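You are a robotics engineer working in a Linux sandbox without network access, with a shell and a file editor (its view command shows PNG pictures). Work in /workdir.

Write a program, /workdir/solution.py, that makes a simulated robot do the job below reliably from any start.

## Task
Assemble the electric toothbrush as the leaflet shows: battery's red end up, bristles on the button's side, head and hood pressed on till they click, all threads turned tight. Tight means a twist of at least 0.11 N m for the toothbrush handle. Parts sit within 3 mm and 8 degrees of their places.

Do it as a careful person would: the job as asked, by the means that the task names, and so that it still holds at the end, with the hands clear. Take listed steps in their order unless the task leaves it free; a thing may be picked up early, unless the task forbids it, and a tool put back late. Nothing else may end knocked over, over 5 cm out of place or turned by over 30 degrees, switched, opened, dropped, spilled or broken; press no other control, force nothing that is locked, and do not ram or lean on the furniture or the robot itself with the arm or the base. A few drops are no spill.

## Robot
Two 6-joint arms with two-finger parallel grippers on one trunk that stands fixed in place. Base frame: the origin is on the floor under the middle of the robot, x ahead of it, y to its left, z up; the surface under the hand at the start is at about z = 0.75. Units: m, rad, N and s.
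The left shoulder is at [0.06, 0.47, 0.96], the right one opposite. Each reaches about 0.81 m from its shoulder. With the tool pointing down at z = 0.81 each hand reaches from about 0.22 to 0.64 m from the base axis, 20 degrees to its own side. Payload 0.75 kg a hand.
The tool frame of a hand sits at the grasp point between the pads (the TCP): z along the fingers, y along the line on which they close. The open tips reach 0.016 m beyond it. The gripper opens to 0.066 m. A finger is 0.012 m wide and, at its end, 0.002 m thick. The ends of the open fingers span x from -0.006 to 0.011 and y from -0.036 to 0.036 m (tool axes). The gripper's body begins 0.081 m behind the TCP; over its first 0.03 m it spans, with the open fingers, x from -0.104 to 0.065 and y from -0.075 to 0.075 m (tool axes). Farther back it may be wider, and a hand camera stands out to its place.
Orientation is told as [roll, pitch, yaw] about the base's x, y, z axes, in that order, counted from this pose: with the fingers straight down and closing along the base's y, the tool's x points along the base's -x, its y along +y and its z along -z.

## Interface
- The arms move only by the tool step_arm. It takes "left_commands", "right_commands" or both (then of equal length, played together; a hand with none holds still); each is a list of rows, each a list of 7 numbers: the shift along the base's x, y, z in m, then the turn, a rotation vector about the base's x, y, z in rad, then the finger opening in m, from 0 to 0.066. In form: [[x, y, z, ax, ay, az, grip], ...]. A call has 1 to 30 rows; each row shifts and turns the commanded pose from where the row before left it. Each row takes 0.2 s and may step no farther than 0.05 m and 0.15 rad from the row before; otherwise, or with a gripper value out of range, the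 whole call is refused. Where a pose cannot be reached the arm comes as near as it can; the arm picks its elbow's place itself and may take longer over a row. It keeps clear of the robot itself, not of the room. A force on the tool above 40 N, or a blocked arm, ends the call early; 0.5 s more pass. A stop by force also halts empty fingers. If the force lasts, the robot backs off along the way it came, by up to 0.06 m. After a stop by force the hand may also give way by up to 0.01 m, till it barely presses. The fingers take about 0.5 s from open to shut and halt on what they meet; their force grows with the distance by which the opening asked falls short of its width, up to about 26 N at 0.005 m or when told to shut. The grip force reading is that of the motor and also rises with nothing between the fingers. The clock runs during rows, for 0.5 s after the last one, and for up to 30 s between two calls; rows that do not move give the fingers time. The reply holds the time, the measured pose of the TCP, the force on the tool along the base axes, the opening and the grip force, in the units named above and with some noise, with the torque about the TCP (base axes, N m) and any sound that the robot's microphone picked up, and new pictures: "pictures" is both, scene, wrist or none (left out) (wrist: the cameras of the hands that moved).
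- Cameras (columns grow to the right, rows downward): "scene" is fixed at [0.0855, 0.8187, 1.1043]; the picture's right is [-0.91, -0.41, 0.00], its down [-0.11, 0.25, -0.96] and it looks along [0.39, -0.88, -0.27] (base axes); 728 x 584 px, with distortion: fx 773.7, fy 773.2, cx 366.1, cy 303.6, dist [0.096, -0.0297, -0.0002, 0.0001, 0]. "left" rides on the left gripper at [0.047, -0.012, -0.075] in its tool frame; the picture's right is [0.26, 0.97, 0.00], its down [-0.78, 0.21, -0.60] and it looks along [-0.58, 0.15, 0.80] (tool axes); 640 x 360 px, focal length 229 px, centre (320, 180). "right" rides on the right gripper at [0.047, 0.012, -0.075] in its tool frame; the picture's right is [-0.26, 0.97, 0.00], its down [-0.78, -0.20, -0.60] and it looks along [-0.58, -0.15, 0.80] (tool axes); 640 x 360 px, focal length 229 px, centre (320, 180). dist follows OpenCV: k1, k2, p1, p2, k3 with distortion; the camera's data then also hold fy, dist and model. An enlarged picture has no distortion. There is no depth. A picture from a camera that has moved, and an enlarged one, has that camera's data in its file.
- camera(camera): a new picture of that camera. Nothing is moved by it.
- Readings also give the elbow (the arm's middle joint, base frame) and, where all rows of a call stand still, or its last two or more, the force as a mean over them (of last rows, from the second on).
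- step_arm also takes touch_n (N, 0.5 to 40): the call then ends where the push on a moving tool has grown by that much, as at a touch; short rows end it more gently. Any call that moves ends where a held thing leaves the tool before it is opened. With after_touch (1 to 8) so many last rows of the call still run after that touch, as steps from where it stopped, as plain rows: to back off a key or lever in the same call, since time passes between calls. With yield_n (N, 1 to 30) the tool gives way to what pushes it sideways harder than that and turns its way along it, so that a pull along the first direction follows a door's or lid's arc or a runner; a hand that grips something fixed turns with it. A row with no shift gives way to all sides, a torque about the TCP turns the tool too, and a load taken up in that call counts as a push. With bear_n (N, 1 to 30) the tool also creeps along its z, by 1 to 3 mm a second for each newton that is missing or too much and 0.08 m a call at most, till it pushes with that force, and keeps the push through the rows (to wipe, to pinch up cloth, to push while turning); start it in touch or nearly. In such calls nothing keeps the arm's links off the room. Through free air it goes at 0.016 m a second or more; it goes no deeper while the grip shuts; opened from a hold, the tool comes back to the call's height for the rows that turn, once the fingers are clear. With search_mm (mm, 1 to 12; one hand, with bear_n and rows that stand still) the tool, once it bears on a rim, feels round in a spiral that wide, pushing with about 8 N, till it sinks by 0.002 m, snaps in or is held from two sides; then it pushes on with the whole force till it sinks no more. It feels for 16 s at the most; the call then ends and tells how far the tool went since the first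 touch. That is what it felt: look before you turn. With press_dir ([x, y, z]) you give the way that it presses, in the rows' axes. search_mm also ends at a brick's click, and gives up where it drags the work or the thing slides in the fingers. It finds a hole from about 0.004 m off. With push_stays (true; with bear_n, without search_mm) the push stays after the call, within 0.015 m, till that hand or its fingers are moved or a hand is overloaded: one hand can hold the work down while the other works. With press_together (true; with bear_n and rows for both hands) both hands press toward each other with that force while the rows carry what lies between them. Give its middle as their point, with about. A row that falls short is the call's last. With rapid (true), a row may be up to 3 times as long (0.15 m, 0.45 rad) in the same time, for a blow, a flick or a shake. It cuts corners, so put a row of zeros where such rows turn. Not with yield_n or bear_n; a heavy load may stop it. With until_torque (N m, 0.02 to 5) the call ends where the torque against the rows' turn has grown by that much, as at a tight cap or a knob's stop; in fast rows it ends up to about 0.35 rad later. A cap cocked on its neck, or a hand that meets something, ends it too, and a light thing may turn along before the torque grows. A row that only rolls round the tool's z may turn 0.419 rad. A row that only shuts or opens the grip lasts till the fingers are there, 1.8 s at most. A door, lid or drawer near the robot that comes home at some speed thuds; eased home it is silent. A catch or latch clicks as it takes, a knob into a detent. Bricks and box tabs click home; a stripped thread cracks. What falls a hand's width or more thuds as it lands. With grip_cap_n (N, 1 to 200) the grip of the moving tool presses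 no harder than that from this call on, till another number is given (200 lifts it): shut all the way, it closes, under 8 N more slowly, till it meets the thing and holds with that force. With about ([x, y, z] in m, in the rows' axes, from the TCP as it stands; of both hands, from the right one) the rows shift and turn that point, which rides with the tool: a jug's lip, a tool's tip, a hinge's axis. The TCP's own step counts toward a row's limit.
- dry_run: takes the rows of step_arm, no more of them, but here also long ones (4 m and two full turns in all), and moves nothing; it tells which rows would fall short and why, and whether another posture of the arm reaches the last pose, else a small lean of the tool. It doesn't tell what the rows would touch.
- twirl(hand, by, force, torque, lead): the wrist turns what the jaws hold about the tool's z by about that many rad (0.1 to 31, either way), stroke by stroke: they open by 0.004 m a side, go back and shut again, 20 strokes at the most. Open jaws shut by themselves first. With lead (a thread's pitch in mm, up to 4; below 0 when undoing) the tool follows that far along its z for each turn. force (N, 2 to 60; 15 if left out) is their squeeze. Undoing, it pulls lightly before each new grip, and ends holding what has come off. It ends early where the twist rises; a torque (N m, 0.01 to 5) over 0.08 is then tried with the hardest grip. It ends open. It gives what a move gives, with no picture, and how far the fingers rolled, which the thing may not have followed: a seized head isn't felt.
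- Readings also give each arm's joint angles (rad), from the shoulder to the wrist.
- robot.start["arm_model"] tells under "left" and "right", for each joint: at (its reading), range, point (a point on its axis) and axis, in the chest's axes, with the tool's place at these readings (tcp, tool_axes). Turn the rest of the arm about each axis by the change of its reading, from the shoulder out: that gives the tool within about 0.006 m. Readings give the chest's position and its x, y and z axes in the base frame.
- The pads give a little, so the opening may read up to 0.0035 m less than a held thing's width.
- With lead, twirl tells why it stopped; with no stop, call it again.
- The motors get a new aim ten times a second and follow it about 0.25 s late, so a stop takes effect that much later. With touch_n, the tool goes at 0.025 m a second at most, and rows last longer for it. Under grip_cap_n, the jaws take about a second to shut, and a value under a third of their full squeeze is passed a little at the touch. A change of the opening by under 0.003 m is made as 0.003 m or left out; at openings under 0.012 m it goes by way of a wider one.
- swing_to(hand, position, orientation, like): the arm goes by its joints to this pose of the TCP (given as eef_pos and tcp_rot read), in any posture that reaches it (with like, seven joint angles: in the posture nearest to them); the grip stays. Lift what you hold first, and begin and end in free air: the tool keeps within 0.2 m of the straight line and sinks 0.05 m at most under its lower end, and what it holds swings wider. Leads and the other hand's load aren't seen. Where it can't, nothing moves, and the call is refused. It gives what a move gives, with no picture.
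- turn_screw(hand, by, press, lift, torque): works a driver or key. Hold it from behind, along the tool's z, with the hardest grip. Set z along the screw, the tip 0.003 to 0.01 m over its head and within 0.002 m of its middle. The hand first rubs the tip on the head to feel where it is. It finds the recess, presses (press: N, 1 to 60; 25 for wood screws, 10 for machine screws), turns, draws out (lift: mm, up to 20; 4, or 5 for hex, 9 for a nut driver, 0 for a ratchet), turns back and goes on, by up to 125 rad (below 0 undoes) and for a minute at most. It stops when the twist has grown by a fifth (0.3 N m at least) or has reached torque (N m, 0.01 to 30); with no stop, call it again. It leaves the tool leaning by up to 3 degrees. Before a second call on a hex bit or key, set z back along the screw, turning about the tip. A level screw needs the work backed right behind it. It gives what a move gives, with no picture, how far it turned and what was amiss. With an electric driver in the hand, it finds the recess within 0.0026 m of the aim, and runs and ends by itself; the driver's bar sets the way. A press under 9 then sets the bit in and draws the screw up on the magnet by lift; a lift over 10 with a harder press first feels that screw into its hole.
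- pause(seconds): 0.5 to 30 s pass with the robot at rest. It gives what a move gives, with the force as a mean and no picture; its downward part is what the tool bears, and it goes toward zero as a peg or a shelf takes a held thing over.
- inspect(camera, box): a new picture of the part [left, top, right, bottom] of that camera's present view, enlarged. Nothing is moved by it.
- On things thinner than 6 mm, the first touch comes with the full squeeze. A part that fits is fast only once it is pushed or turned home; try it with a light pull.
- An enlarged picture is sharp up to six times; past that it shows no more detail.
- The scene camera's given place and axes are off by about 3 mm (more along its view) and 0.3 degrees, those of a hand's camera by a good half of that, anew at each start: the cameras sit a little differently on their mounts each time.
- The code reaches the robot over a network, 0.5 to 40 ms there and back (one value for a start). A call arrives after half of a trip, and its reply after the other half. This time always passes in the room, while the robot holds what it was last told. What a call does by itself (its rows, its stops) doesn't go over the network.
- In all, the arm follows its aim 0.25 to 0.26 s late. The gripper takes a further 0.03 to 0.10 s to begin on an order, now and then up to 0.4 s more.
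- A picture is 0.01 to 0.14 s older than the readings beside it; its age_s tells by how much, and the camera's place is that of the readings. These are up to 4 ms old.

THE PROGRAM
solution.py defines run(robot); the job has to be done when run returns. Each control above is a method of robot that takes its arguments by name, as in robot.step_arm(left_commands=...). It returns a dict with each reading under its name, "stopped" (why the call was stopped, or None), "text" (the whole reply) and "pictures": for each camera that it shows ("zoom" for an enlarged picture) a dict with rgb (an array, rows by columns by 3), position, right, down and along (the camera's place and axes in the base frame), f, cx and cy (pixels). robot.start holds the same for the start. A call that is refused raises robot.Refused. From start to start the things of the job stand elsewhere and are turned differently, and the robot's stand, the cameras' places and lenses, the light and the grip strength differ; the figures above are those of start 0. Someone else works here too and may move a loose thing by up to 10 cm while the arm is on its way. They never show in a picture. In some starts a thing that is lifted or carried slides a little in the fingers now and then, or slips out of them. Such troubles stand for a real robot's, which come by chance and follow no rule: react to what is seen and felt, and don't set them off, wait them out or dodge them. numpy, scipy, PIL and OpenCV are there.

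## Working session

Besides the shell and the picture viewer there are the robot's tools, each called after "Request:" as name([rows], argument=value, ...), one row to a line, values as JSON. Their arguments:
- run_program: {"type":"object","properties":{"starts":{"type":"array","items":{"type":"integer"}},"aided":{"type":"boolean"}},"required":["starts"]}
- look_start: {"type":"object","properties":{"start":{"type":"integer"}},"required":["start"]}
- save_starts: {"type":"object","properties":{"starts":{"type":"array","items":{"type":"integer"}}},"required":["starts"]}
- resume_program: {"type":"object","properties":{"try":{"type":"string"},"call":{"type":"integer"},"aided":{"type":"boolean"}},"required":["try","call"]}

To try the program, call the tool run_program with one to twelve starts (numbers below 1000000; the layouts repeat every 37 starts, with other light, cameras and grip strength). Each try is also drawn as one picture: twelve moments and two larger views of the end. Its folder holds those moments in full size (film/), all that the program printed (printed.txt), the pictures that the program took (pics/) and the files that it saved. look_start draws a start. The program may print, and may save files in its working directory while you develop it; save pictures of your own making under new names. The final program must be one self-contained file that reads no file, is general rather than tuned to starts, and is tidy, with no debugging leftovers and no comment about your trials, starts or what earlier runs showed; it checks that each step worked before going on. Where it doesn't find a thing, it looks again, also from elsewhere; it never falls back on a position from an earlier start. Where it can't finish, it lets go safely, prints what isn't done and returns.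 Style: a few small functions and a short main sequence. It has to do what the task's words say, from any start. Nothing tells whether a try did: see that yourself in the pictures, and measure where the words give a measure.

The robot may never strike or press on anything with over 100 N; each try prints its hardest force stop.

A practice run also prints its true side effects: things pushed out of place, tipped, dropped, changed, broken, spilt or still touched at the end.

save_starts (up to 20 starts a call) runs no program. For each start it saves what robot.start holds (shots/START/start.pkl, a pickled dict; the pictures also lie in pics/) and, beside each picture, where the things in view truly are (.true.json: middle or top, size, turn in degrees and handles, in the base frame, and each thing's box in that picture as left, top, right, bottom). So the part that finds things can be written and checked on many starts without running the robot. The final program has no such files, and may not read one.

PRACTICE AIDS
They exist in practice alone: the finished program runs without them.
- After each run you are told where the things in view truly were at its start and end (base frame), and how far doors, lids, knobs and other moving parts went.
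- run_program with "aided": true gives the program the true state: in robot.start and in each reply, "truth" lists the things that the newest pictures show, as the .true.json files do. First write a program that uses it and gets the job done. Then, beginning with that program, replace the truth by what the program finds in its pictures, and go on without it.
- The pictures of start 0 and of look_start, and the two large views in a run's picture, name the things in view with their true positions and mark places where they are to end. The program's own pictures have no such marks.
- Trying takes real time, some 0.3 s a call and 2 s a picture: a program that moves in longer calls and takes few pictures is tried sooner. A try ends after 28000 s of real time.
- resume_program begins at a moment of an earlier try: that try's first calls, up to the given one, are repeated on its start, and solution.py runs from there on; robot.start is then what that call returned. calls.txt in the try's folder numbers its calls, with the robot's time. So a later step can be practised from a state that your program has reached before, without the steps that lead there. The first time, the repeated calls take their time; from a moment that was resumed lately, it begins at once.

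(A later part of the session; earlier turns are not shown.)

```bash
cd /workdir && cat src/f_bench.py src/g_find.py
```

```text
# ------------------------------------------------- the bench and ways over it

BOARDS = ("battery board", "head board")
LANDMARKS = ("leaflet", *BOARDS)
STAND = [(pose((0, 0, 0.6)), np.array([0.19, 0.7, 0.24]), 0)] + [
    (pose((0.06, y, 0.9)), Z * 0.1, 0.09) for y in (0.47, -0.47)]
PARKED = np.array([0.35, -0.35, 1.75, 0, 1.5, 0.35])
SIGHT = unit([-0.18, 0, 1])


def distance(solids, points):
    """How far each point is from the nearest solid."""
    least = np.full(points.shape[:-1], np.inf)
    for T, half, radius in solids:
        a, b, c = np.moveaxis(np.abs((points - T[:3, 3]) @ T[:3, :3]) - half, -1, 0)
        side = np.hypot(np.maximum(a, 0), np.maximum(b, 0)) + np.minimum(np.maximum(a, b), 0) - radius
        least = np.minimum(least, np.hypot(np.maximum(side, 0), np.maximum(c, 0)) + np.minimum(np.maximum(side, c), 0))
    return least


def core(shape, count=7):
    """Points on a part's axis, from end to end."""
    return np.linspace(0, shape.height, count)[:, None] * Z


def envelope(shape, T, low=0, high=np.inf):
    """Points round a part, between two heights."""
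    heights = np.linspace(max(low, 0), min(high, shape.height), 3)[:, None, None]
    return place(T, (heights * Z + shape.radius * 1.1 * heading(np.arange(6) * np.pi / 3)).reshape(-1, 3))


def awkwardness(q):
    """A cost for postures near the joints' limits, a stretched elbow or a straight wrist; inf beyond them."""
    cost = (0.3 * q[..., 3] ** 2 + 0.03 * q[..., 5] ** 2 + 8 * np.maximum(0.7 - np.abs(q[..., 4]), 0) ** 2
            + 2 * np.maximum(1.0 - q[..., 2], 0) ** 2)
    allowed = ((q > LOW + 0.1) & (q < HIGH - 0.1)).all(-1) & (q[..., 2] > 0.55) & (np.abs(q[..., 4]) > 0.25)
    return np.where(allowed, cost, np.inf)


def postures(arm, T):
    """The easier of the two postures for each true pose, and its cost."""
    q = np.stack([arm.reach(T, bend) for bend in (1, -1)])
    cost = awkwardness(q)
    return np.where((cost[0] <= cost[1])[..., None], *q), cost.min(0)


class Bench:
    """The arms and what is known of the things before them."""

    def __init__(self, robot):
        self.robot = robot
        self.arms = [Arm(robot, "left", -1), Arm(robot, "right", 1)]
        self.shapes, self.at, self.scene_fix = dict(SHAPES), {}, pose()
        self.edge = self.site = None
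        self.built, self.unexplored, self.mishaps = {"foot": 0}, 0.1, 0

    def note_seat(self, name, height):
        """Count a part as belonging to the toothbrush, which goes by the foot's name, at this height (mm)."""
        self.built[name] = height
        members = [(SHAPES[part], lift(z)) for part, z in self.built.items() if part != "battery" or name == part]
        self.shapes["foot"] = Group(members, max(T[2, 3] + shape.height for shape, T in members) / MM, 17.45)

    def holder(self, name):
        return next((arm for arm in self.arms if arm.load == name), None)

    def free_arms(self):
        return [arm for arm in self.arms if not arm.load]

    def other(self, arm):
        return self.arms[arm is self.arms[0]]

    def group(self, names):
        return Group([(self.shapes[name], T) for name, T in self.at.items() if name in names])

    def inside(self, points):
        """How far each point is inside the space before the robot and the leaflet, where no walls or clutter are."""
        near_robot = np.maximum(0.55 - np.abs(points[..., 1]), 0.19 - points[..., 0])
        x, y, _ = np.moveaxis(place(inv(self.at.get("leaflet", pose(X, spin(Z, -np.pi / 2)))), points), -1, 0)
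        return np.minimum(np.maximum(near_robot, 0.55 - np.abs(x)), 0.13 - y)

    def room(self, points, skip=()):
        """How far each point is from the things, and from the desk with the unexplored height over it."""
        solids = STAND + self.group(set(self.at) - set(skip)).solids
        return np.min([distance(solids, points), points[..., 2] - DESK - self.unexplored, self.inside(points)], 0)

    def clearance(self, arm, q, gap, skip=()):
        """How far the arm is from all things in each posture; its body is counted a little larger."""
        centres, radii = arm.balls(q, gap)
        return (self.room(centres, skip) - radii - np.clip(radii - 8 * MM, 0, 4 * MM)).min(-1)

    def leeway(self, arm, q):
        """The clearance with the arm's load and the other arm counted in."""
        least = self.clearance(arm, q, arm.gap)
        if arm.load:
            shape = self.shapes[arm.load]
            axis = place(arm.model(q) @ arm.tweak @ arm.hold, core(shape))
            least = np.minimum(least, self.room(axis).min(-1) - shape.radius)
        return np.minimum(least, self.between_arms(arm, q))

    def between_arms(self, arm, q):
        other = self.other(arm)
        (mine, r), (theirs, s) = arm.balls(q, arm.gap), other.balls(other.q, other.gap)
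        return (norm(mine[..., r > 0.012, None, :] - theirs[s > 0.012]) - s[s > 0.012] - r[r > 0.012, None]).min(
            (-1, -2)) - 0.03

    def route(self, arm, goal):
        """Postures that lead to the goal by the lowest clear way, or None."""
        ends = np.array([arm.q, goal])
        tools, spare = arm.model(ends), self.leeway(arm, ends)

        def clear(a, b):
            q = np.linspace(a, b, int(np.abs(a - b).max() / 0.035) + 3)
            away = norm(arm.model(q)[:, None, :3, 3] - tools[:, :3, 3])
            return (self.leeway(arm, q) > np.minimum((spare - 2 * MM + 0.2 * away).min(1), 20 * MM)).all()

        def detours(q, T):
            inward = unit(across(arm.shoulder - T[:3, 3], Z))
            steps = np.array([Z * up + inward * back for up in (0.03, 0.06, 0.1, 0.15, 0.22) for back in (0, 0.06, 0.15)])
            ways = zip(norm(steps), arm.reach(moved(T, steps), np.sign(q[4])))
            return [(0, q)] + [(c, w) for c, w in ways if np.isfinite(awkwardness(w)) and clear(q, w)]

        if self.between_arms(arm, goal) < 0:
            return None
        if clear(*ends):
            return [goal]
        outs, ins = (detours(q, T) for q, T in zip(ends, tools))
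        for _, a, b in sorted(((c + d, a, b) for c, a in outs for d, b in ins), key=lambda way: way[0]):
            if clear(a, b):
                return [q for q in (a, b) if np.abs(q - ends).max(1).min() > 0] + [goal]

    def travel(self, arm, goal):
        if np.isnan(goal).any():
            raise NoWay(f"the {arm.side} arm does not reach there")
        way = self.route(arm, goal)
        if way is None and np.abs(self.other(arm).q - PARKED).max() > 0.1 and goal is not PARKED:
            self.travel(self.other(arm), PARKED)
            way = self.route(arm, goal)
        if way is None:
            raise NoWay(f"the {arm.side} arm has no clear way")
        for q in way:
            before = arm.q
            try:
                arm.swing(q)
            except Halt:
                arm.steer(arm.lead(arm.q + np.clip(before - arm.q, -0.25, 0.25), arm.q))
                raise

    def area(self, step):
        """A grid over the desk in front of the leaflet and beside it."""
        grid = np.mgrid[-0.46:0.46:step, -0.34:0:step, :1].reshape(3, -1).T
        points = place(self.at["leaflet"], grid)
        return points[distance(self.group(["leaflet"]).solids, points + Z * 5 * MM) > 3 * MM]

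    def viewpoints(self, arm, points, near, far, count=600):
        """Clear postures from which the hand's camera sees one of the points above its fingers, and their costs."""
        point = RNG.choice(np.reshape(points, (-1, 3)), count)
        swing, tilt, roll, away = RNG.uniform((-1.2, -0.2, -np.pi, near), (1.2, 1.5, np.pi, far), (count, 4)).T
        R = spin(Z, bearing(point - arm.shoulder) + swing) @ spin(Y, -tilt) @ TOOL_DOWN @ spin(Z, roll)
        sight = unit(SIGHT + RNG.normal(size=(count, 3)) * 0.07) * away[:, None]
        q, cost = postures(arm, pose(point, R) @ pose(-arm.mount[:3, 3] - sight))
        q, cost = q[cost < 2], cost[cost < 2]
        clear = self.clearance(arm, q, WIDE) > 0.025
        return q[clear], cost[clear]

    def in_sight(self, arm, eyes, point, skip):
        """How clear the line from the point to each eye is of all but the skipped things, from 0 to 1."""
        line = point + np.linspace(0.08, 1, 24)[:, None] * (eyes[:, None] - point)
        other = self.other(arm)
        centres, radii = other.balls(other.q, other.gap)
        clear = np.clip(self.room(line, skip).min(1) / (8 * MM), 0, 1)
        return clear * (norm(line[:, :, None] - centres) > radii).all((1, 2))

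    def watch(self, arm, region, near, far, merit, skip):
        """Bring the hand's camera to where it sees a region of points from the direction of most merit."""
        point = region.mean(0)
        q, cost = self.viewpoints(arm, point, near, far, 3000)
        tools = arm.model(q)
        eyes = place(tools, arm.mount[:3, 3])
        shown = arm.lens.pixels(arm.lens.project(place(inv(tools), region)))[2].mean(1)
        cost += 0.2 * np.abs(q - arm.q).max(1) - merit(eyes - point) - 4 * shown
        cost += 10 * (self.between_arms(arm, q) < 0.02) - 2 * self.in_sight(arm, eyes, point, skip)
        self.travel_to_any(arm, q[np.argsort(cost)[:4]])

    def travel_to_any(self, arm, goals):
        for goal in goals:
            with contextlib.suppress(NoWay, Refusal):
                return self.travel(arm, goal)
        raise NoWay(f"the {arm.side} arm found no place to look from")

    # Pictures

    def picture(self, arm=None, region=None):
        """A view from a hand's camera, or the scene camera; enlarged to a region of points, or None if it misses it."""
        camera = arm.side if arm else "scene"
        if region is None:
            view = View(self.robot.camera(camera=camera)["pictures"][camera])
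        else:
            lens, in_hand = arm.lens, place(inv(arm.T), region)
            uv = np.clip(lens.project(in_hand), 0, lens.size)
            if lens.depth(in_hand).max() < 0 or np.ptp(uv, axis=0).min() == 0:
                return None
            half = lens.size / 2 * np.clip(((np.ptp(uv, axis=0) + 10) / lens.size).max(), 1 / 6, 1)
            middle = np.clip((uv.min(0) + uv.max(0)) / 2, half, lens.size - half)
            box = np.rint(np.r_[middle - half, middle + half]).astype(int).tolist()
            view = View(self.robot.inspect(camera=camera, box=box)["pictures"]["zoom"], arm.white)
        if arm:
            arm.place_camera(view)
        else:
            view.told = view.T
            view.T = view.expected = self.scene_fix @ view.T
        self.cover_arms(view, arm, np.inf if region is None else view.depth(region.mean(0)))
        return view

    def cover_arms(self, view, owner, depth):
        ring = heading(np.arange(10) * np.pi / 5) @ view.T[:3, :3].T
        for arm in self.arms:
            if arm is owner:
                hulls = arm.finger_hulls(view.T @ inv(arm.mount))
            else:
                hulls = [c + r * ring for c, r in zip(*arm.balls(arm.q, arm.gap)) if r > 15 * MM] + arm.finger_hulls(arm.T)
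                hulls = [hull for hull in hulls if view.depth(hull.mean(0)) < depth]
            for hull in hulls:
                view.cover(hull)
        if owner and owner.load == "head":
            view.cover(envelope(SHAPES["head"], owner.T @ owner.hold @ pose(-2 * MM * Y), low=46 * MM), free=1)


# ----------------------------------------------------------- finding things

TEAL, WOOD, ORANGE, RED = (0.64, -0.3, 0.01), (0.81, 0.11, 0.15), (0.64, 0.32, 0.23), (0.65, 0.38, 0.04)
PINE, BLACK = (0.55, -0.17, 0), (0.48, 0.01, 0.02)
WHITE, IVORY, GLASS = (1, 0.01, 0.03), (0.88, 0.04, 0.05), (0.89, -0.04, 0.03)
# Where a thing has which tone: a point (mm), how far out from it toward the eye, and the tone.
SWATCHES = {
    "leaflet": [((x, -94 + up / 2, 3 + up * 0.866), 0, tone) for x, up, tone in (
        (-165, 165, TEAL), (-135, 165, TEAL), (-150, 190, TEAL), (109, 63, PINE), (191, 63, PINE), (150, 22, PINE),
        (150, 104, PINE), (-180, 50, WHITE), (-80, 50, WHITE), (20, 160, WHITE), (120, 220, WHITE))],
    "battery board": [((x, y, 8), 0, WOOD) for x in (-55, 0, 55) for y in (-25, 25)],
    "head board": [((x, y, 8), 0, WOOD) for x in (-80, -25, 25, 80) for y in (-25, 25)],
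    "foot": [((0, 0, z), 15.5, TEAL) for z in (8, 16)],
    "battery": [((0, 0, 8), 7, BLACK), ((0, 0, 24), 7, BLACK), ((0, 0, 41), 7, RED), ((0, 0, 45), 7, RED)],
    "handle": [((0, 0, z), 13, WHITE) for z in (10, 35, 68)],
    "ring": [((0, 0, z), 8, ORANGE) for z in (3, 6)],
    "head": [((0, 0, 8), 6, IVORY), ((0, 0, 20), 4, IVORY), ((0, -3, 55), 3, (0.78, -0.07, -0.04))],
    "hood": [((0, 0, z), 12, GLASS) for z in (12, 42, 72)],
}
HOMES = {"battery": ("battery board", (-35, 0, 8)), "handle": ("battery board", (35, 0, 8)),
         "ring": ("head board", (-60, 0, 16)), "head": ("head board", (0, 0, 8)), "hood": ("head board", (60, 0, 8))}


def likeness(views, name, poses):
    """How well the pictures' colours suit the thing at each pose, from 0 to 1."""
    total = count = 0
    for view in views:
        for point, radius, tone in SWATCHES[name]:
            point = place(poses, np.array(point) * MM)
            point = point + radius * MM * unit(across(view.T[:3, 3] - point, poses[:, :3, 2]))
            u, v, seen = view.pixels(view.project(point))
            total = total + seen * np.exp(-0.5 * norm((view.tone[v, u] - tone) / (0.22, 0.09, 0.07)) ** 2)
            count = count + seen
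    return total / (count + 0.5)


def ground(bench, points, margin=MM):
    """The points set down on the desk, or on the board that is within a margin of them."""
    planks = [(bench.at[name], SHAPES[name].solids[0][1] + Z, 0) for name in BOARDS if name in bench.at]
    return points * (1, 1, 0) + Z * (DESK + 8 * MM * (distance(planks, points) < margin)[..., None])


def lies(T):
    return abs(T[2, 2]) < 0.9


def gap_below(bench, name, T):
    """How far a part that lies at T is above what it should rest on; a doubt about a board's edge counts for it."""
    solids, axis = Group([(bench.shapes[name], T)]).solids, place(T, core(bench.shapes[name], 25))
    least, most = (distance(solids, ground(bench, axis, margin * MM)).min() for margin in (4, -4))
    return np.clip(0, least, most) * lies(T)


def possible(bench, name, T):
    """Whether a part at T would neither float nor be sunk in the desk or the leaflet."""
    behind = bench.group(["leaflet"]).solids
    sunk = max(radius - distance(behind, spot(T @ P)) for P, _, radius in bench.shapes[name].solids)
    return abs(gap_below(bench, name, T)) < 9 * MM and sunk < 6 * MM


def home(bench, name):
    board, point = HOMES[name]
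    return bench.at[board] @ pose(np.array(point) * MM)


def at_home(bench, name, T):
    return T[2, 2] > 0.9 and norm((spot(T) - spot(home(bench, name)))[:2]) < 12 * MM


def standing(bench, name, points):
    if name == "leaflet":
        return pose(points[:, None], spin(Z, np.arange(-114, -65, 3) * DEG)).reshape(-1, 4, 4)
    if name in LANDMARKS:
        return pose(points[:, None], spin(Z, np.arange(0, 360, 6) * DEG)).reshape(-1, 4, 4)
    return pose(ground(bench, points))


def lying(bench, name, points):
    shape = bench.shapes[name]
    half = heading(np.arange(0, 360, 10) * DEG) * shape.height / 2
    middle = ground(bench, points)[:, None]
    a, b = (ground(bench, middle + side * half) for side in (-1, 1))
    for end in (a, b):
        end[..., 2] = np.maximum(end[..., 2], middle[..., 2]) + shape.radius
    return along(a, b - a).reshape(-1, 4, 4)


def busy(views, points, radius):
    """How much edge the views show round each point."""
    total = count = 0
    for view in views:
        edges = view.edge_maps(6).max(0).astype(np.float32)
        u, v, seen = view.pixels(view.project(points))
        size = int(2 * radius * view.f / max(np.median(view.depth(points)), 0.1)) + 1
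        total, count = total + cv2.blur(edges, (size, size))[v, u] * seen, count + seen
    return total / (count + 0.5)


def best_of(poses, scores, count):
    return poses[np.argsort(-scores)[:count]]


def candidates(bench, name, views, points):
    """The likeliest poses of a thing over these points of the desk, each unlike those before."""
    shape, pale = bench.shapes[name], name in ("handle", "head", "hood")
    poses = standing(bench, name, points)
    if name in HOMES or name == "foot" and bench.mishaps:
        lively = busy(views, ground(bench, points) + Z * shape.radius, 1.3 * shape.radius)
        poses = np.concatenate([poses, lying(bench, name, best_of(points, lively, 1800))])
    others = set(bench.at) - {name} - set(BOARDS * (name not in LANDMARKS))
    poses = poses[distance(bench.group(others).solids, spot(poses, min(shape.height / 2, 0.04))) > 4 * MM]
    poses = best_of(poses, likeness(views, name, poses), len(poses) // (3 if pale else 20) + 200)
    if name == "head":
        poses = best_of(poses, rate(views, shape, poses, 8), 1000)
        poses = spun(poses[:, None], np.arange(8) * np.pi / 4).reshape(-1, 4, 4)
    scores = rate(views, shape, poses, 8) * np.sqrt(likeness(views, name, poses))
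    marks = place(poses, [(0, 0, 0), (0, 0, shape.height), (shape.radius * (name in LANDMARKS), 0, 0)])
    while scores.max(initial=0) > 0:
        best = scores.argmax()
        yield poses[best]
        apart = norm(marks - marks[best]).max(1)
        scores *= (apart > max(12 * MM, shape.radius / 4)) * np.where(apart < 0.04, 1 if name in LANDMARKS else 0.9, 1)


def resting(bench, name, T, across_mm, tilt):
    """A guess for a thing that rests near a pose."""
    shape = bench.shapes[name]
    if T[2, 2] > 0.9:
        return Guess(T, spot(T), (across_mm, across_mm, 0.3, 0.1, 0.1, tilt), shape)
    return Guess(T, spot(T, shape.height / 2), (across_mm, across_mm, 3, tilt, tilt, tilt), shape)


def find(bench, name, views, points, hints=()):
    """Scores with the poses at which the views may show a thing, the best first; the hinted poses are favoured."""
    results = []
    for k, T in enumerate([*hints, *itertools.islice(candidates(bench, name, views, points), 12)]):
        body = resting(bench, name, T, 4, 2 if name in LANDMARKS else 6)
        score = hunt(views, body, 300, 1, 5) * np.sqrt(likeness(views, name, body.T[None])[0])
        results.append((score * (1.35 if k < len(hints) else 1), body.T))
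    return sorted(results, key=lambda result: -result[0])


def places(bench, name, views, last):
    """Where a loose part may be, the likeliest first, given the pose at which it was last."""
    shape, found = SHAPES[name], []
    for score, T in find(bench, name, views, bench.area(5 * MM), [home(bench, name), *last]):
        if at_home(bench, name, T):
            T = home(bench, name)
        new = all(norm(place(T, core(shape, 2)) - place(U, core(shape, 2))).max() > 0.02 for U in found)
        if score > 0.15 and new and possible(bench, name, T):
            LOG('find', name, score, at=spot(T, shape.height / 2) * 1e3, axis=T[:3, 2])
            found.append(T)
    return found[:5]
```

```bash
cd /workdir && cat src/h_survey.py src/i_parts.py src/j_grips.py
```

```text
# ------------------------------------------------------------ getting to know

def take_bearings(bench, arm):
    """A wide view, which also teaches the arm its errors if the landmarks are found in it."""
    view = bench.picture(arm)
    landmarks = bench.group(LANDMARKS + ("foot",))
    body = Guess(pose(), view.about, (1e-3,) * 6, landmarks)
    if register(view, landmarks, pose(), 2500) > 0.25:
        adjust([view], [body], (2,))
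        arm.sightings = arm.sightings[-11:] + [view]
        arm.calibrate()
        arm.white = np.median([view.white for view in arm.sightings])
        return view


def scan(bench, arm, count):
    """Go to postures that differ and that show the most of the desk, and yield at each."""
    points = bench.area(0.03)
    interest = np.exp(-(norm(points - arm.shoulder) / 0.8) ** 6) * (1 + 3 * (points[:, 0] < bench.at["leaflet"][0, 3] - 0.09))
    visited = np.empty((0, 6))
    for _ in range(count):
        q, cost = bench.viewpoints(arm, points[interest > np.median(interest)], bench.unexplored + 0.16, bench.unexplored + 0.28)
        in_hand = place(inv(arm.model(q)), points)
        shown = arm.lens.pixels(arm.lens.project(in_hand))[2] * np.minimum(0.33 / norm(in_hand - arm.mount[:3, 3]), 1) ** 2
        gain = shown @ interest
        novelty = norm((q[:, None] - visited) * (2, 1, 1, 1, 1, 0.3)).min(1, initial=1.3)
        best = np.argsort(0.5 * cost - 3 * gain / gain.max() - novelty)[:3]
        bench.travel_to_any(arm, q[best])
        interest, visited = interest * (1 - 0.7 * shown[best[0]]), np.vstack([visited, arm.q])
        yield


def grid(xs, ys, step):
    return np.mgrid[slice(*xs, step), slice(*ys, step), :1].reshape(3, -1).T + Z * DESK


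def spot_landmarks(bench, views):
    """Note the leaflet, the boards and the foot where the views show them. Tells whether enough was found."""
    before, bench.at = [T for name, T in bench.at.items() if name == "foot" and not lies(T)], {}
    score, T = find(bench, "leaflet", views, grid((0.4, 0.85), (-0.35, 0.45), 0.011))[0]
    LOG('landmark', 'leaflet', score, at=spot(T) * 1e3)
    if score < 0.24:
        return False
    bench.at["leaflet"] = T
    pairs = itertools.product(*(find(bench, name, views, bench.area(8 * MM)) for name in BOARDS))
    pair = max(pairs, key=lambda p: p[0][0] + p[1][0] - (norm(spot(p[0][1]) - spot(p[1][1])) < 0.12))
    LOG('landmark', 'boards', [p[0] for p in pair], at=[spot(p[1]) * 1e3 for p in pair])
    bench.at.update({name: T for name, (score, T) in zip(BOARDS, pair) if score > 0.24})
    if not bench.holder("foot"):
        score, T = find(bench, "foot", views, bench.area(4 * MM), before)[0]
        LOG('landmark', 'foot', score, at=spot(T) * 1e3)
        if score > 0.24:
            bench.at["foot"] = T if lies(T) or not before else pose(spot(T), before[0][:3, :3])
    return len(bench.at) > 2


def fit_together(bench, views):
    bodies = {name: resting(bench, name, T, 4, 1) for name, T in bench.at.items()}
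    adjust(views, list(bodies.values()), (5, 4, 4, 3, 3, 2.5, 2, 2, 2))
    bench.at = {name: body.T for name, body in bodies.items()}


def board_limits(bench):
    """The least and the greatest coordinates of the boards, in the leaflet's frame."""
    edges = np.vstack([place(bench.at[name], SHAPES[name].members[0][0].points) for name in BOARDS])
    edges = place(inv(bench.at["leaflet"]), edges)
    return edges.min(0), edges.max(0)


def find_desk_edge(bench, views):
    """A frame whose y counts from a line that is surely on the desk: near its edge if that is clear, else the boards'."""
    front = board_limits(bench)[0][1]
    ys, turns = np.meshgrid(np.arange(front - 0.16, front - 0.03, 2 * MM), np.arange(-7, 7.1, 0.5) * DEG)
    poses = bench.at["leaflet"] @ pose(ys.reshape(-1, 1) * Y, spin(Z, turns.ravel()))
    scores = rate(views, DESK_EDGE, poses, 3)
    LOG('edge', '', scores.max(), y=ys.ravel()[scores.argmax()] * 1e3, front=front * 1e3)
    return poses[scores.argmax()] @ pose(Y * 30 * MM) if scores.max() > 0.58 else bench.at["leaflet"] @ pose(Y * front)


def draw_in(arm):
    """Bring in a hand that is out to the side, among walls and curtains: back, then round close to the shoulder."""
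    if arm.q[0] < -0.3:
        arm.glide(moved(arm.T, -X * 0.08), pace=10 * MM)
        arm.steer(*(np.array([waist, -0.53, 2.1, 0, 1.57, 1.57]) for waist in (arm.q[0], 0.5)))


def park(bench, arm):
    bench.travel(arm, PARKED)


def survey(bench):
    """Look the bench over from several places, which also calibrates the arms. Gives the views."""
    bench.unexplored = max(0.1, bench.shapes["foot"].height)
    bench.at = {name: T for name, T in bench.at.items() if name not in HOMES}
    for arm in bench.arms:
        draw_in(arm)
    if "leaflet" not in bench.at and not spot_landmarks(bench, [bench.picture()]):
        for arm in bench.arms:
            park(bench, arm)
        if not spot_landmarks(bench, [bench.picture()]):
            raise Mishap("the leaflet and the boards are not to be seen")
    views = []
    for arm in bench.free_arms():
        arm.fingers(WIDE)
        for _ in scan(bench, arm, 5):
            if not arm.knows_fingers:
                arm.find_fingers(bench.picture(arm, place(arm.T, FINGERTIPS)))
            views.append(take_bearings(bench, arm))
        park(bench, arm)
    views = [view for view in views if view] + [bench.picture()]
    fit_together(bench, views)
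    spot_landmarks(bench, views)
    if len(bench.at) + bool(bench.holder("foot")) < 4:
        raise Mishap("the leaflet, a board or the foot is not to be seen")
    fit_together(bench, views)
    bench.edge = find_desk_edge(bench, views)
    bench.scene_fix = views[-1].T @ inv(views[-1].told)
    for arm in bench.arms:
        arm.calibrate()
    return views


# ------------------------------------------------------ keeping track of parts

FAIR, CLEAR = 0.33, 0.47


def end_for_end(name, T):
    """The pose at which the thick stretch of a part fills the same room the other way round."""
    return T @ pose(Z * (75 * MM if name == "handle" else SHAPES[name].height), spin(X, np.pi))


def blue_row(views, T):
    """How much bluer than the outer rows of a head at T its middle row of tufts looks, in the view that is best."""
    tips = place(T, np.array([(x, -8.45, 55 + z) for x in (0, -2.9, 2.9) for z in (-4.4, -2.2, 0, 2.2, 4.4)]) * MM)
    contrasts = []
    for view in views:
        u, v, seen = view.pixels(view.project(tips))
        middle, *outer = (view.tone[v, u] @ (0, -0.77, -1) / view.tone[v, u, 0]).reshape(3, -1).mean(1)
        contrasts.append((middle - max(outer)) * seen[:5].all() * (angle(view.T[:3, 3] - tips[2], -T[:3, 1]) < 1.3))
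    return max(contrasts, key=abs)


def respin(views, body):
    """Try the head at other spins, as its tufts also fit one row aside. Gives the support."""
    fits = []
    for T in spun(body.T, np.arange(-48, 49, 3) * DEG):
        trial = Guess(T, spot(T, 20 * MM), (0.6, 0.6, 1, 1, 1, 1), body.shape)
        support, = adjust(views, [trial], (5, 4, 3, 2.5, 2, 2), cameras=False)
        fits.append((support + 0.25 * blue_row(views, trial.T), support, trial.T))
    score, support, T = max(fits, key=lambda fit: fit[0])
    LOG('respin', '', [support, score - np.median([fit[0] for fit in fits]), blue_row(views, T)], by=rotvec((inv(body.T) @ T)[:3, :3])[2] / DEG)
    if score > np.median([fit[0] for fit in fits]) + 0.09:
        body.T = T
    return support


def note_pose(bench, name, T, views):
    """Note where a part is; one that lies is set on the ground, and the views that show it are shifted with it."""
    drop = -Z * np.clip(gap_below(bench, name, T), -6 * MM, 6 * MM)
    LOG('drop', name, drop[2] * 1e3)
    bench.at[name] = moved(T, drop)
    for view in views:
        view.T = moved(view.T, drop)


def sight(bench, arm, name):
    """Fit a resting thing in an enlarged picture. Gives the support and the view."""
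    view = bench.picture(arm, envelope(bench.shapes[name], bench.at[name]))
    if view is None:
        return 0, None
    fits = []
    for across_mm, tilt in ((3, 4), (2, 10), (7, 4)):
        view.T, body = view.expected, resting(bench, name, bench.at[name], across_mm, tilt)
        support = match([view], body)
        if name == "head":
            support = respin([view], body)
        colour = 1 if name == "foot" else likeness([view], name, body.T[None])[0] * possible(bench, name, body.T)
        fits.append((support * min(0.5 + 1.25 * colour, 1), body.T, view.T))
        if fits[-1][0] > CLEAR:
            break
    support, T, view.T = max(fits, key=lambda fit: fit[0])
    LOG('sight', name, view, [Guess(T, spot(T), 1, body.shape)], [fit[0] for fit in fits])
    if support > FAIR:
        note_pose(bench, name, T, [view])
    return support, view


def sight_both_ways(bench, arm, name):
    """Sight a part, and also the other way round if it is a handle or a battery that lies."""
    fits = [(*sight(bench, arm, name), bench.at[name])]
    if name in ("handle", "battery") and lies(bench.at[name]):
        bench.at[name] = end_for_end(name, bench.at[name])
        fits.append((*sight(bench, arm, name), bench.at[name]))
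    support, view, bench.at[name] = max(fits, key=lambda fit: fit[0])
    return support, view


def find_open_end(bench, views):
    """Fit the hood both ways round and take the better. Gives by how much it is better."""
    T, fits = bench.at["hood"], []
    for U in (T, end_for_end("hood", T)):
        body = resting(bench, "hood", U, 2, 3)
        fits.append((np.mean([hunt([view], body, 1000) for view in views]), body))
    (worse, _), (better, body) = sorted(fits, key=lambda fit: fit[0])
    adjust(views, [body], (8, 6, 4, 3, 2, 2))
    LOG('ends', 'hood', views[-1], [body], [better, worse])
    note_pose(bench, "hood", body.T, views)
    return better - worse


def look_round(bench, arm, name, count):
    """Sight a part from one side after another. Yields each support and view."""
    eyes = []

    def merit(d):
        novelty = np.min([angle(d, eye - spot(T)) for eye in eyes] + [0 * d[:, 0] + 0.8], 0)
        return 1.5 * norm(across(unit(d), T[:3, 2])) ** 2 + 2 * unit(d)[:, 2] * (not lies(T)) + 2 * novelty

    for _ in range(count):
        T = bench.at[name]
        bench.watch(arm, envelope(bench.shapes[name], T), 0.15, 0.23, merit, [name])
        eyes.append(spot(arm.T @ arm.mount))
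        yield sight_both_ways(bench, arm, name)


def examine(bench, name):
    """Look closely at a loose part: again if it is unclear, and till the hood's ends are told apart. Gives the support."""
    arm = min(bench.free_arms(), key=lambda arm: norm(arm.shoulder - spot(bench.at[name])))
    supports, views = [], []
    with contextlib.suppress(NoWay):
        for support, view in look_round(bench, arm, name, 5):
            supports, views = supports + [support], views + [view] * bool(support > FAIR)
            if name == "hood" and views and not at_home(bench, name, bench.at[name]):
                if find_open_end(bench, views) * len(views) > 0.1 and len(views) > 1:
                    break
            elif support > CLEAR or len(supports) > 1:
                break
    return max(supports, default=FAIR + 0.01)


def search(bench, name, poses):
    """Examine these places till one clearly shows the part; else take the best, if it is fair. Gives the support."""
    best, found = FAIR, {}
    bench.at.pop(name, None)
    for bench.at[name] in poses:
        support, T = examine(bench, name), bench.at.pop(name)
        if support > best + 0.04 * len(found):
            best, found = support, {name: T}
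        if best > CLEAR:
            break
    bench.at.update(found)
    return best


def find_parts(bench, names, views, last):
    """Find these loose parts in the views, then look at each. Till then, its likeliest place counts as taken."""
    likely = {name: places(bench, name, views, [last[name]] if name in last else []) for name in names}
    bench.at.update({name: poses[0] for name, poses in likely.items() if poses})
    bench.unexplored, sure = 0, []
    for name, poses in likely.items():
        taken = bench.group(sure).solids
        if search(bench, name, [T for T in poses if distance(taken, spot(T, SHAPES[name].height / 2)) > 2 * MM]) > CLEAR:
            sure.append(name)


# ------------------------------------------------- choosing grips and places

# In millimetres: where along a part it may be held, and its thickness there; how high above the desk it sits on the
# toothbrush, and the heights at which it halts on its way down. Last, the most that it is pressed with (N).
Part = namedtuple("Part", "heights thickness seat stops press")
PARTS = {"foot": Part((35, 30), 27, 0, (), 0),
         "battery": Part((41, 37, 12), 14.2, 6, (45, 12), 0),
         "handle": Part((30, 23, 70), 27.5, 29, (65, 44, 29.5), 0),
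         "ring": Part((4.5,), 16.5, 107, (141, 122, 110), 0),
         "head": Part((20, 15), 11, 115, (141, 125), 21),
         "hood": Part((30, 38, 22, 50, 64), 24, 99, (189, 150, 118, 102.5), 27)}
TILTS = np.array([-125, -90, -70, -55, -45, -30, 0, 20, 35, 45, 55, 62, 70, 80, 90, 105, 125]) * DEG
SPINS = np.arange(48) * np.pi / 24
STAND_OFF = 60 * MM
PAD = np.array([3, 0, 9]) * MM


def opening(name, spare=12):
    return (PARTS[name].thickness + spare) * MM


def holding(tilts, heights, depth):
    """A part's poses in the tool's frame when it is held at these tilts and heights (mm), so deep in the fingers."""
    return pose((3 * X + np.c_[depth] * Z) * MM, spin(Y, np.pi + tilts)) @ pose(-Z * np.c_[heights] * MM)


@functools.lru_cache(None)
def grips(name, shape):
    """The part's pose in the tool's frame for each way to hold it, and the cost of each at each spin round the part."""
    heights = PARTS[name].heights
    tilt, height, depth = (a.ravel() for a in np.meshgrid(TILTS, heights, (5, 9, 12)))
    holds = holding(tilt, height, depth)
    axis = place(holds, core(shape, 20))
    fits = (distance(shape.solids, place(inv(holds), HAND_BALLS[:, :3])) > HAND_BALLS[:, 3] + 3 * MM).all(1)
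    fits &= ((axis[..., 2] > 22 * MM - STAND_OFF) | (np.abs(axis[..., 0]) > 30 * MM)).all(1)
    cost = np.abs(tilt - 40 * DEG) + (tilt < 0) + 0.06 * depth + 0.02 * np.abs(height - heights[0])
    out_of_view = np.maximum(spot(holds)[:, 0] - 34 * MM, 0) / (10 * MM)
    cost = (cost + np.minimum(out_of_view, 2))[:, None] + 0 * SPINS
    if name == "head":
        bristles = -spun(holds[:, None], -SPINS)[..., :3, 1]
        askew = angle(bristles, -holds[:, None, :3, 0])
        cost += np.where((np.abs(bristles[..., 1]) > 0.3) & (np.abs(tilt[:, None]) < 60 * DEG), np.inf, np.minimum(askew, 1.2))
    return holds[fits], cost[fits]


def effort(bench, arm, name, tools, rise):
    """What it costs to have the tool at each of these poses, to rise from there and to draw back."""
    shape, tools = tools.shape[:-2], tools.reshape(-1, 4, 4)
    q, cost = postures(arm, tools)
    back = -tools[:, :3, 2] * STAND_OFF
    for shift, spare in ((0 * back, 0.5 * MM), (back / 3, 2 * MM), (back, 6 * MM), (0 * back + Z * rise, 2 * MM)):
        k = np.flatnonzero(cost < 8)
        if len(k):
            there = arm.reach(moved(tools[k], shift[k]), np.sign(q[k, 4]))
            room = bench.clearance(arm, there, opening(name), [name]) - spare
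            cost[k] += 0.4 * awkwardness(there) + np.where(room > 0, 0.6 * np.exp(-np.abs(room) / (3 * MM)), np.inf)
            cost[k] += np.where(np.abs(there - q[k]).max(1) < 0.8, 0, np.inf)
    return np.where(cost < 8, cost, np.inf).reshape(shape)


def efforts(bench, name, T, rise=40 * MM, coarse=1):
    """The effort at a part's pose for each arm, each grip and each spin round the part."""
    tools = spun(T, SPINS[::coarse]) @ inv(grips(name, bench.shapes[name])[0])[:, None]
    return np.repeat([effort(bench, arm, name, tools, rise) for arm in bench.arms], coarse, 2)


def choose_grip(bench, name, take, put):
    """From the efforts at two places: the least cost, with its arm and the part's pose in that tool."""
    holds, liking = grips(name, bench.shapes[name])
    cost = liking + take + put.min(2, keepdims=True) + RNG.random((len(holds), 1)) * min(0.3 * bench.mishaps, 0.9)
    a, h, s = np.unravel_index(cost.argmin(), cost.shape)
    return cost.min(), bench.arms[a], spun(holds[h], -SPINS[s])


def destination(bench, name):
    """Where a part is let go, and how far above that it is brought."""
    if name == "foot":
        return bench.site, 40 * MM
    stops = PARTS[name].stops
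    return bench.at["foot"] @ lift(stops[-1]), (stops[0] + 22 - stops[-1]) * MM


def surely_on_desk(bench, points, margin):
    """Whether each point lies behind the desk's edge and no farther to the side than the boards do, by a margin."""
    low, high = board_limits(bench)
    x = place(inv(bench.at["leaflet"]), points)[..., 0]
    return (place(inv(bench.edge), points)[..., 1] > margin) & (x > low[0] + margin) & (x < high[0] - margin)


def brink(bench, points):
    """A cost for being so near the desk's edge that a part might roll off it."""
    return 0.3 * np.exp((0.03 - place(inv(bench.edge), points)[..., 1]) / 0.025)


def free_points(bench, name):
    """Points that are surely on the desk, and the room round each."""
    points = bench.area(0.01)
    points = ground(bench, points[surely_on_desk(bench, points, 15 * MM)])
    return points, distance(bench.group(set(bench.at) - {name}).solids, points + Z * 5 * MM)


def from_above(arm, points, height, roll=0):
    """The posture with the fingers straight down at a height over each point (mm), and the wrist at this roll."""
    q = arm.reach(pose(points + Z * height * MM, TOOL_DOWN), 1)
    q[..., 5] = arm.mirror * roll
    return q


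def screwing_effort(arm, points):
    return sum(awkwardness(from_above(arm, points, height)) for height in (105, 165))


def choose_site(bench):
    """Where the foot should stand for the work, if it is not well enough where it is."""
    points, room = free_points(bench, "foot")
    here = spot(bench.at["foot"])
    points = np.vstack([here, points])
    room = np.r_[distance(bench.group(set(bench.at) - {"foot"}).solids, here + Z * 5 * MM), room]
    far = np.max([norm((points - arm.shoulder)[:, :2]) for arm in bench.arms], 0)
    cost = (np.min([screwing_effort(arm, points) for arm in bench.arms], 0) * 3 + 6 * np.maximum(far - 0.66, 0)
            + np.exp((35 * MM - room) / 0.01) + norm(points - here) + brink(bench, points))
    best = 1 + np.where(room > 27 * MM, cost, np.inf)[1:].argmin()
    LOG('site', '', here=here, cost=cost[0], best=points[best], there=cost[best])
    return pose(points[best]) if cost[0] > cost[best] + 0.5 or lies(bench.at["foot"]) else None


def resting_places(bench, name, upright, shun="foot"):
    """Poses on the bare desk from which a part is likely to be taken more easily, the most promising first."""
    shape = bench.shapes[name]
    points, room = free_points(bench, name)
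    solids = bench.group(set(bench.at) - {name}).solids
    if upright:
        poses = pose(points, spin(Z, -np.pi / 2))
    else:
        axes = heading(np.arange(90, 271, 30) * DEG)
        poses = along(points[:, None] + Z * shape.radius + axes * -shape.height / 2, axes).reshape(-1, 4, 4)
        poses = poses[surely_on_desk(bench, place(poses, core(shape, 2)), 0).all(1)]
    axis = place(poses, core(shape))
    room = distance(solids, axis * (1, 1, 0) + Z * (DESK + 5 * MM)).min(1) - shape.radius
    far = np.sort([norm(axis[:, 3] - arm.shoulder) for arm in bench.arms], 0)
    cost = np.exp((16 * MM - room) / 0.01) + 8 * np.maximum(far[0] - 0.52, 0) + 3 * far[1] + 0.5 * poses[:, 0, 2]
    cost += np.exp((0.055 - distance(bench.group({"foot", shun} - {name}).solids, axis[:, 3])) / 0.025)
    cost += brink(bench, axis[:, 3])
    poses = poses[room > 4 * MM][np.argsort(cost[room > 4 * MM])]
    while len(poses):
        yield poses[0]
        poses = poses[norm(place(poses, core(shape, 2)) - place(poses[0], core(shape, 2))).max(1) > 0.045]


def choose_stopover(bench, name, take, put=None, shun="foot"):
    """The best place at which to set a part down on its way: the cost of the harder leg, the pose, the arm and the hold."""
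    best = np.inf, None, None, None
    poses = resting_places(bench, name, name in ("ring", "head"), shun)
    for count, T in zip(range(90 * int(np.isfinite(take.min()))), poses):
        between = efforts(bench, name, T, coarse=1 if name == "head" else 4)
        first, arm, hold = choose_grip(bench, name, take, between)
        onward = 0 if put is None else min(choose_grip(bench, name, between, put)[0], 6 + between.min())
        cost = max(first - 1.5, onward) + 0.01 * count
        if cost < best[0]:
            best = cost, T, arm, hold
        if best[0] < 2.2 + 0.04 * count:
            break
    return best
```

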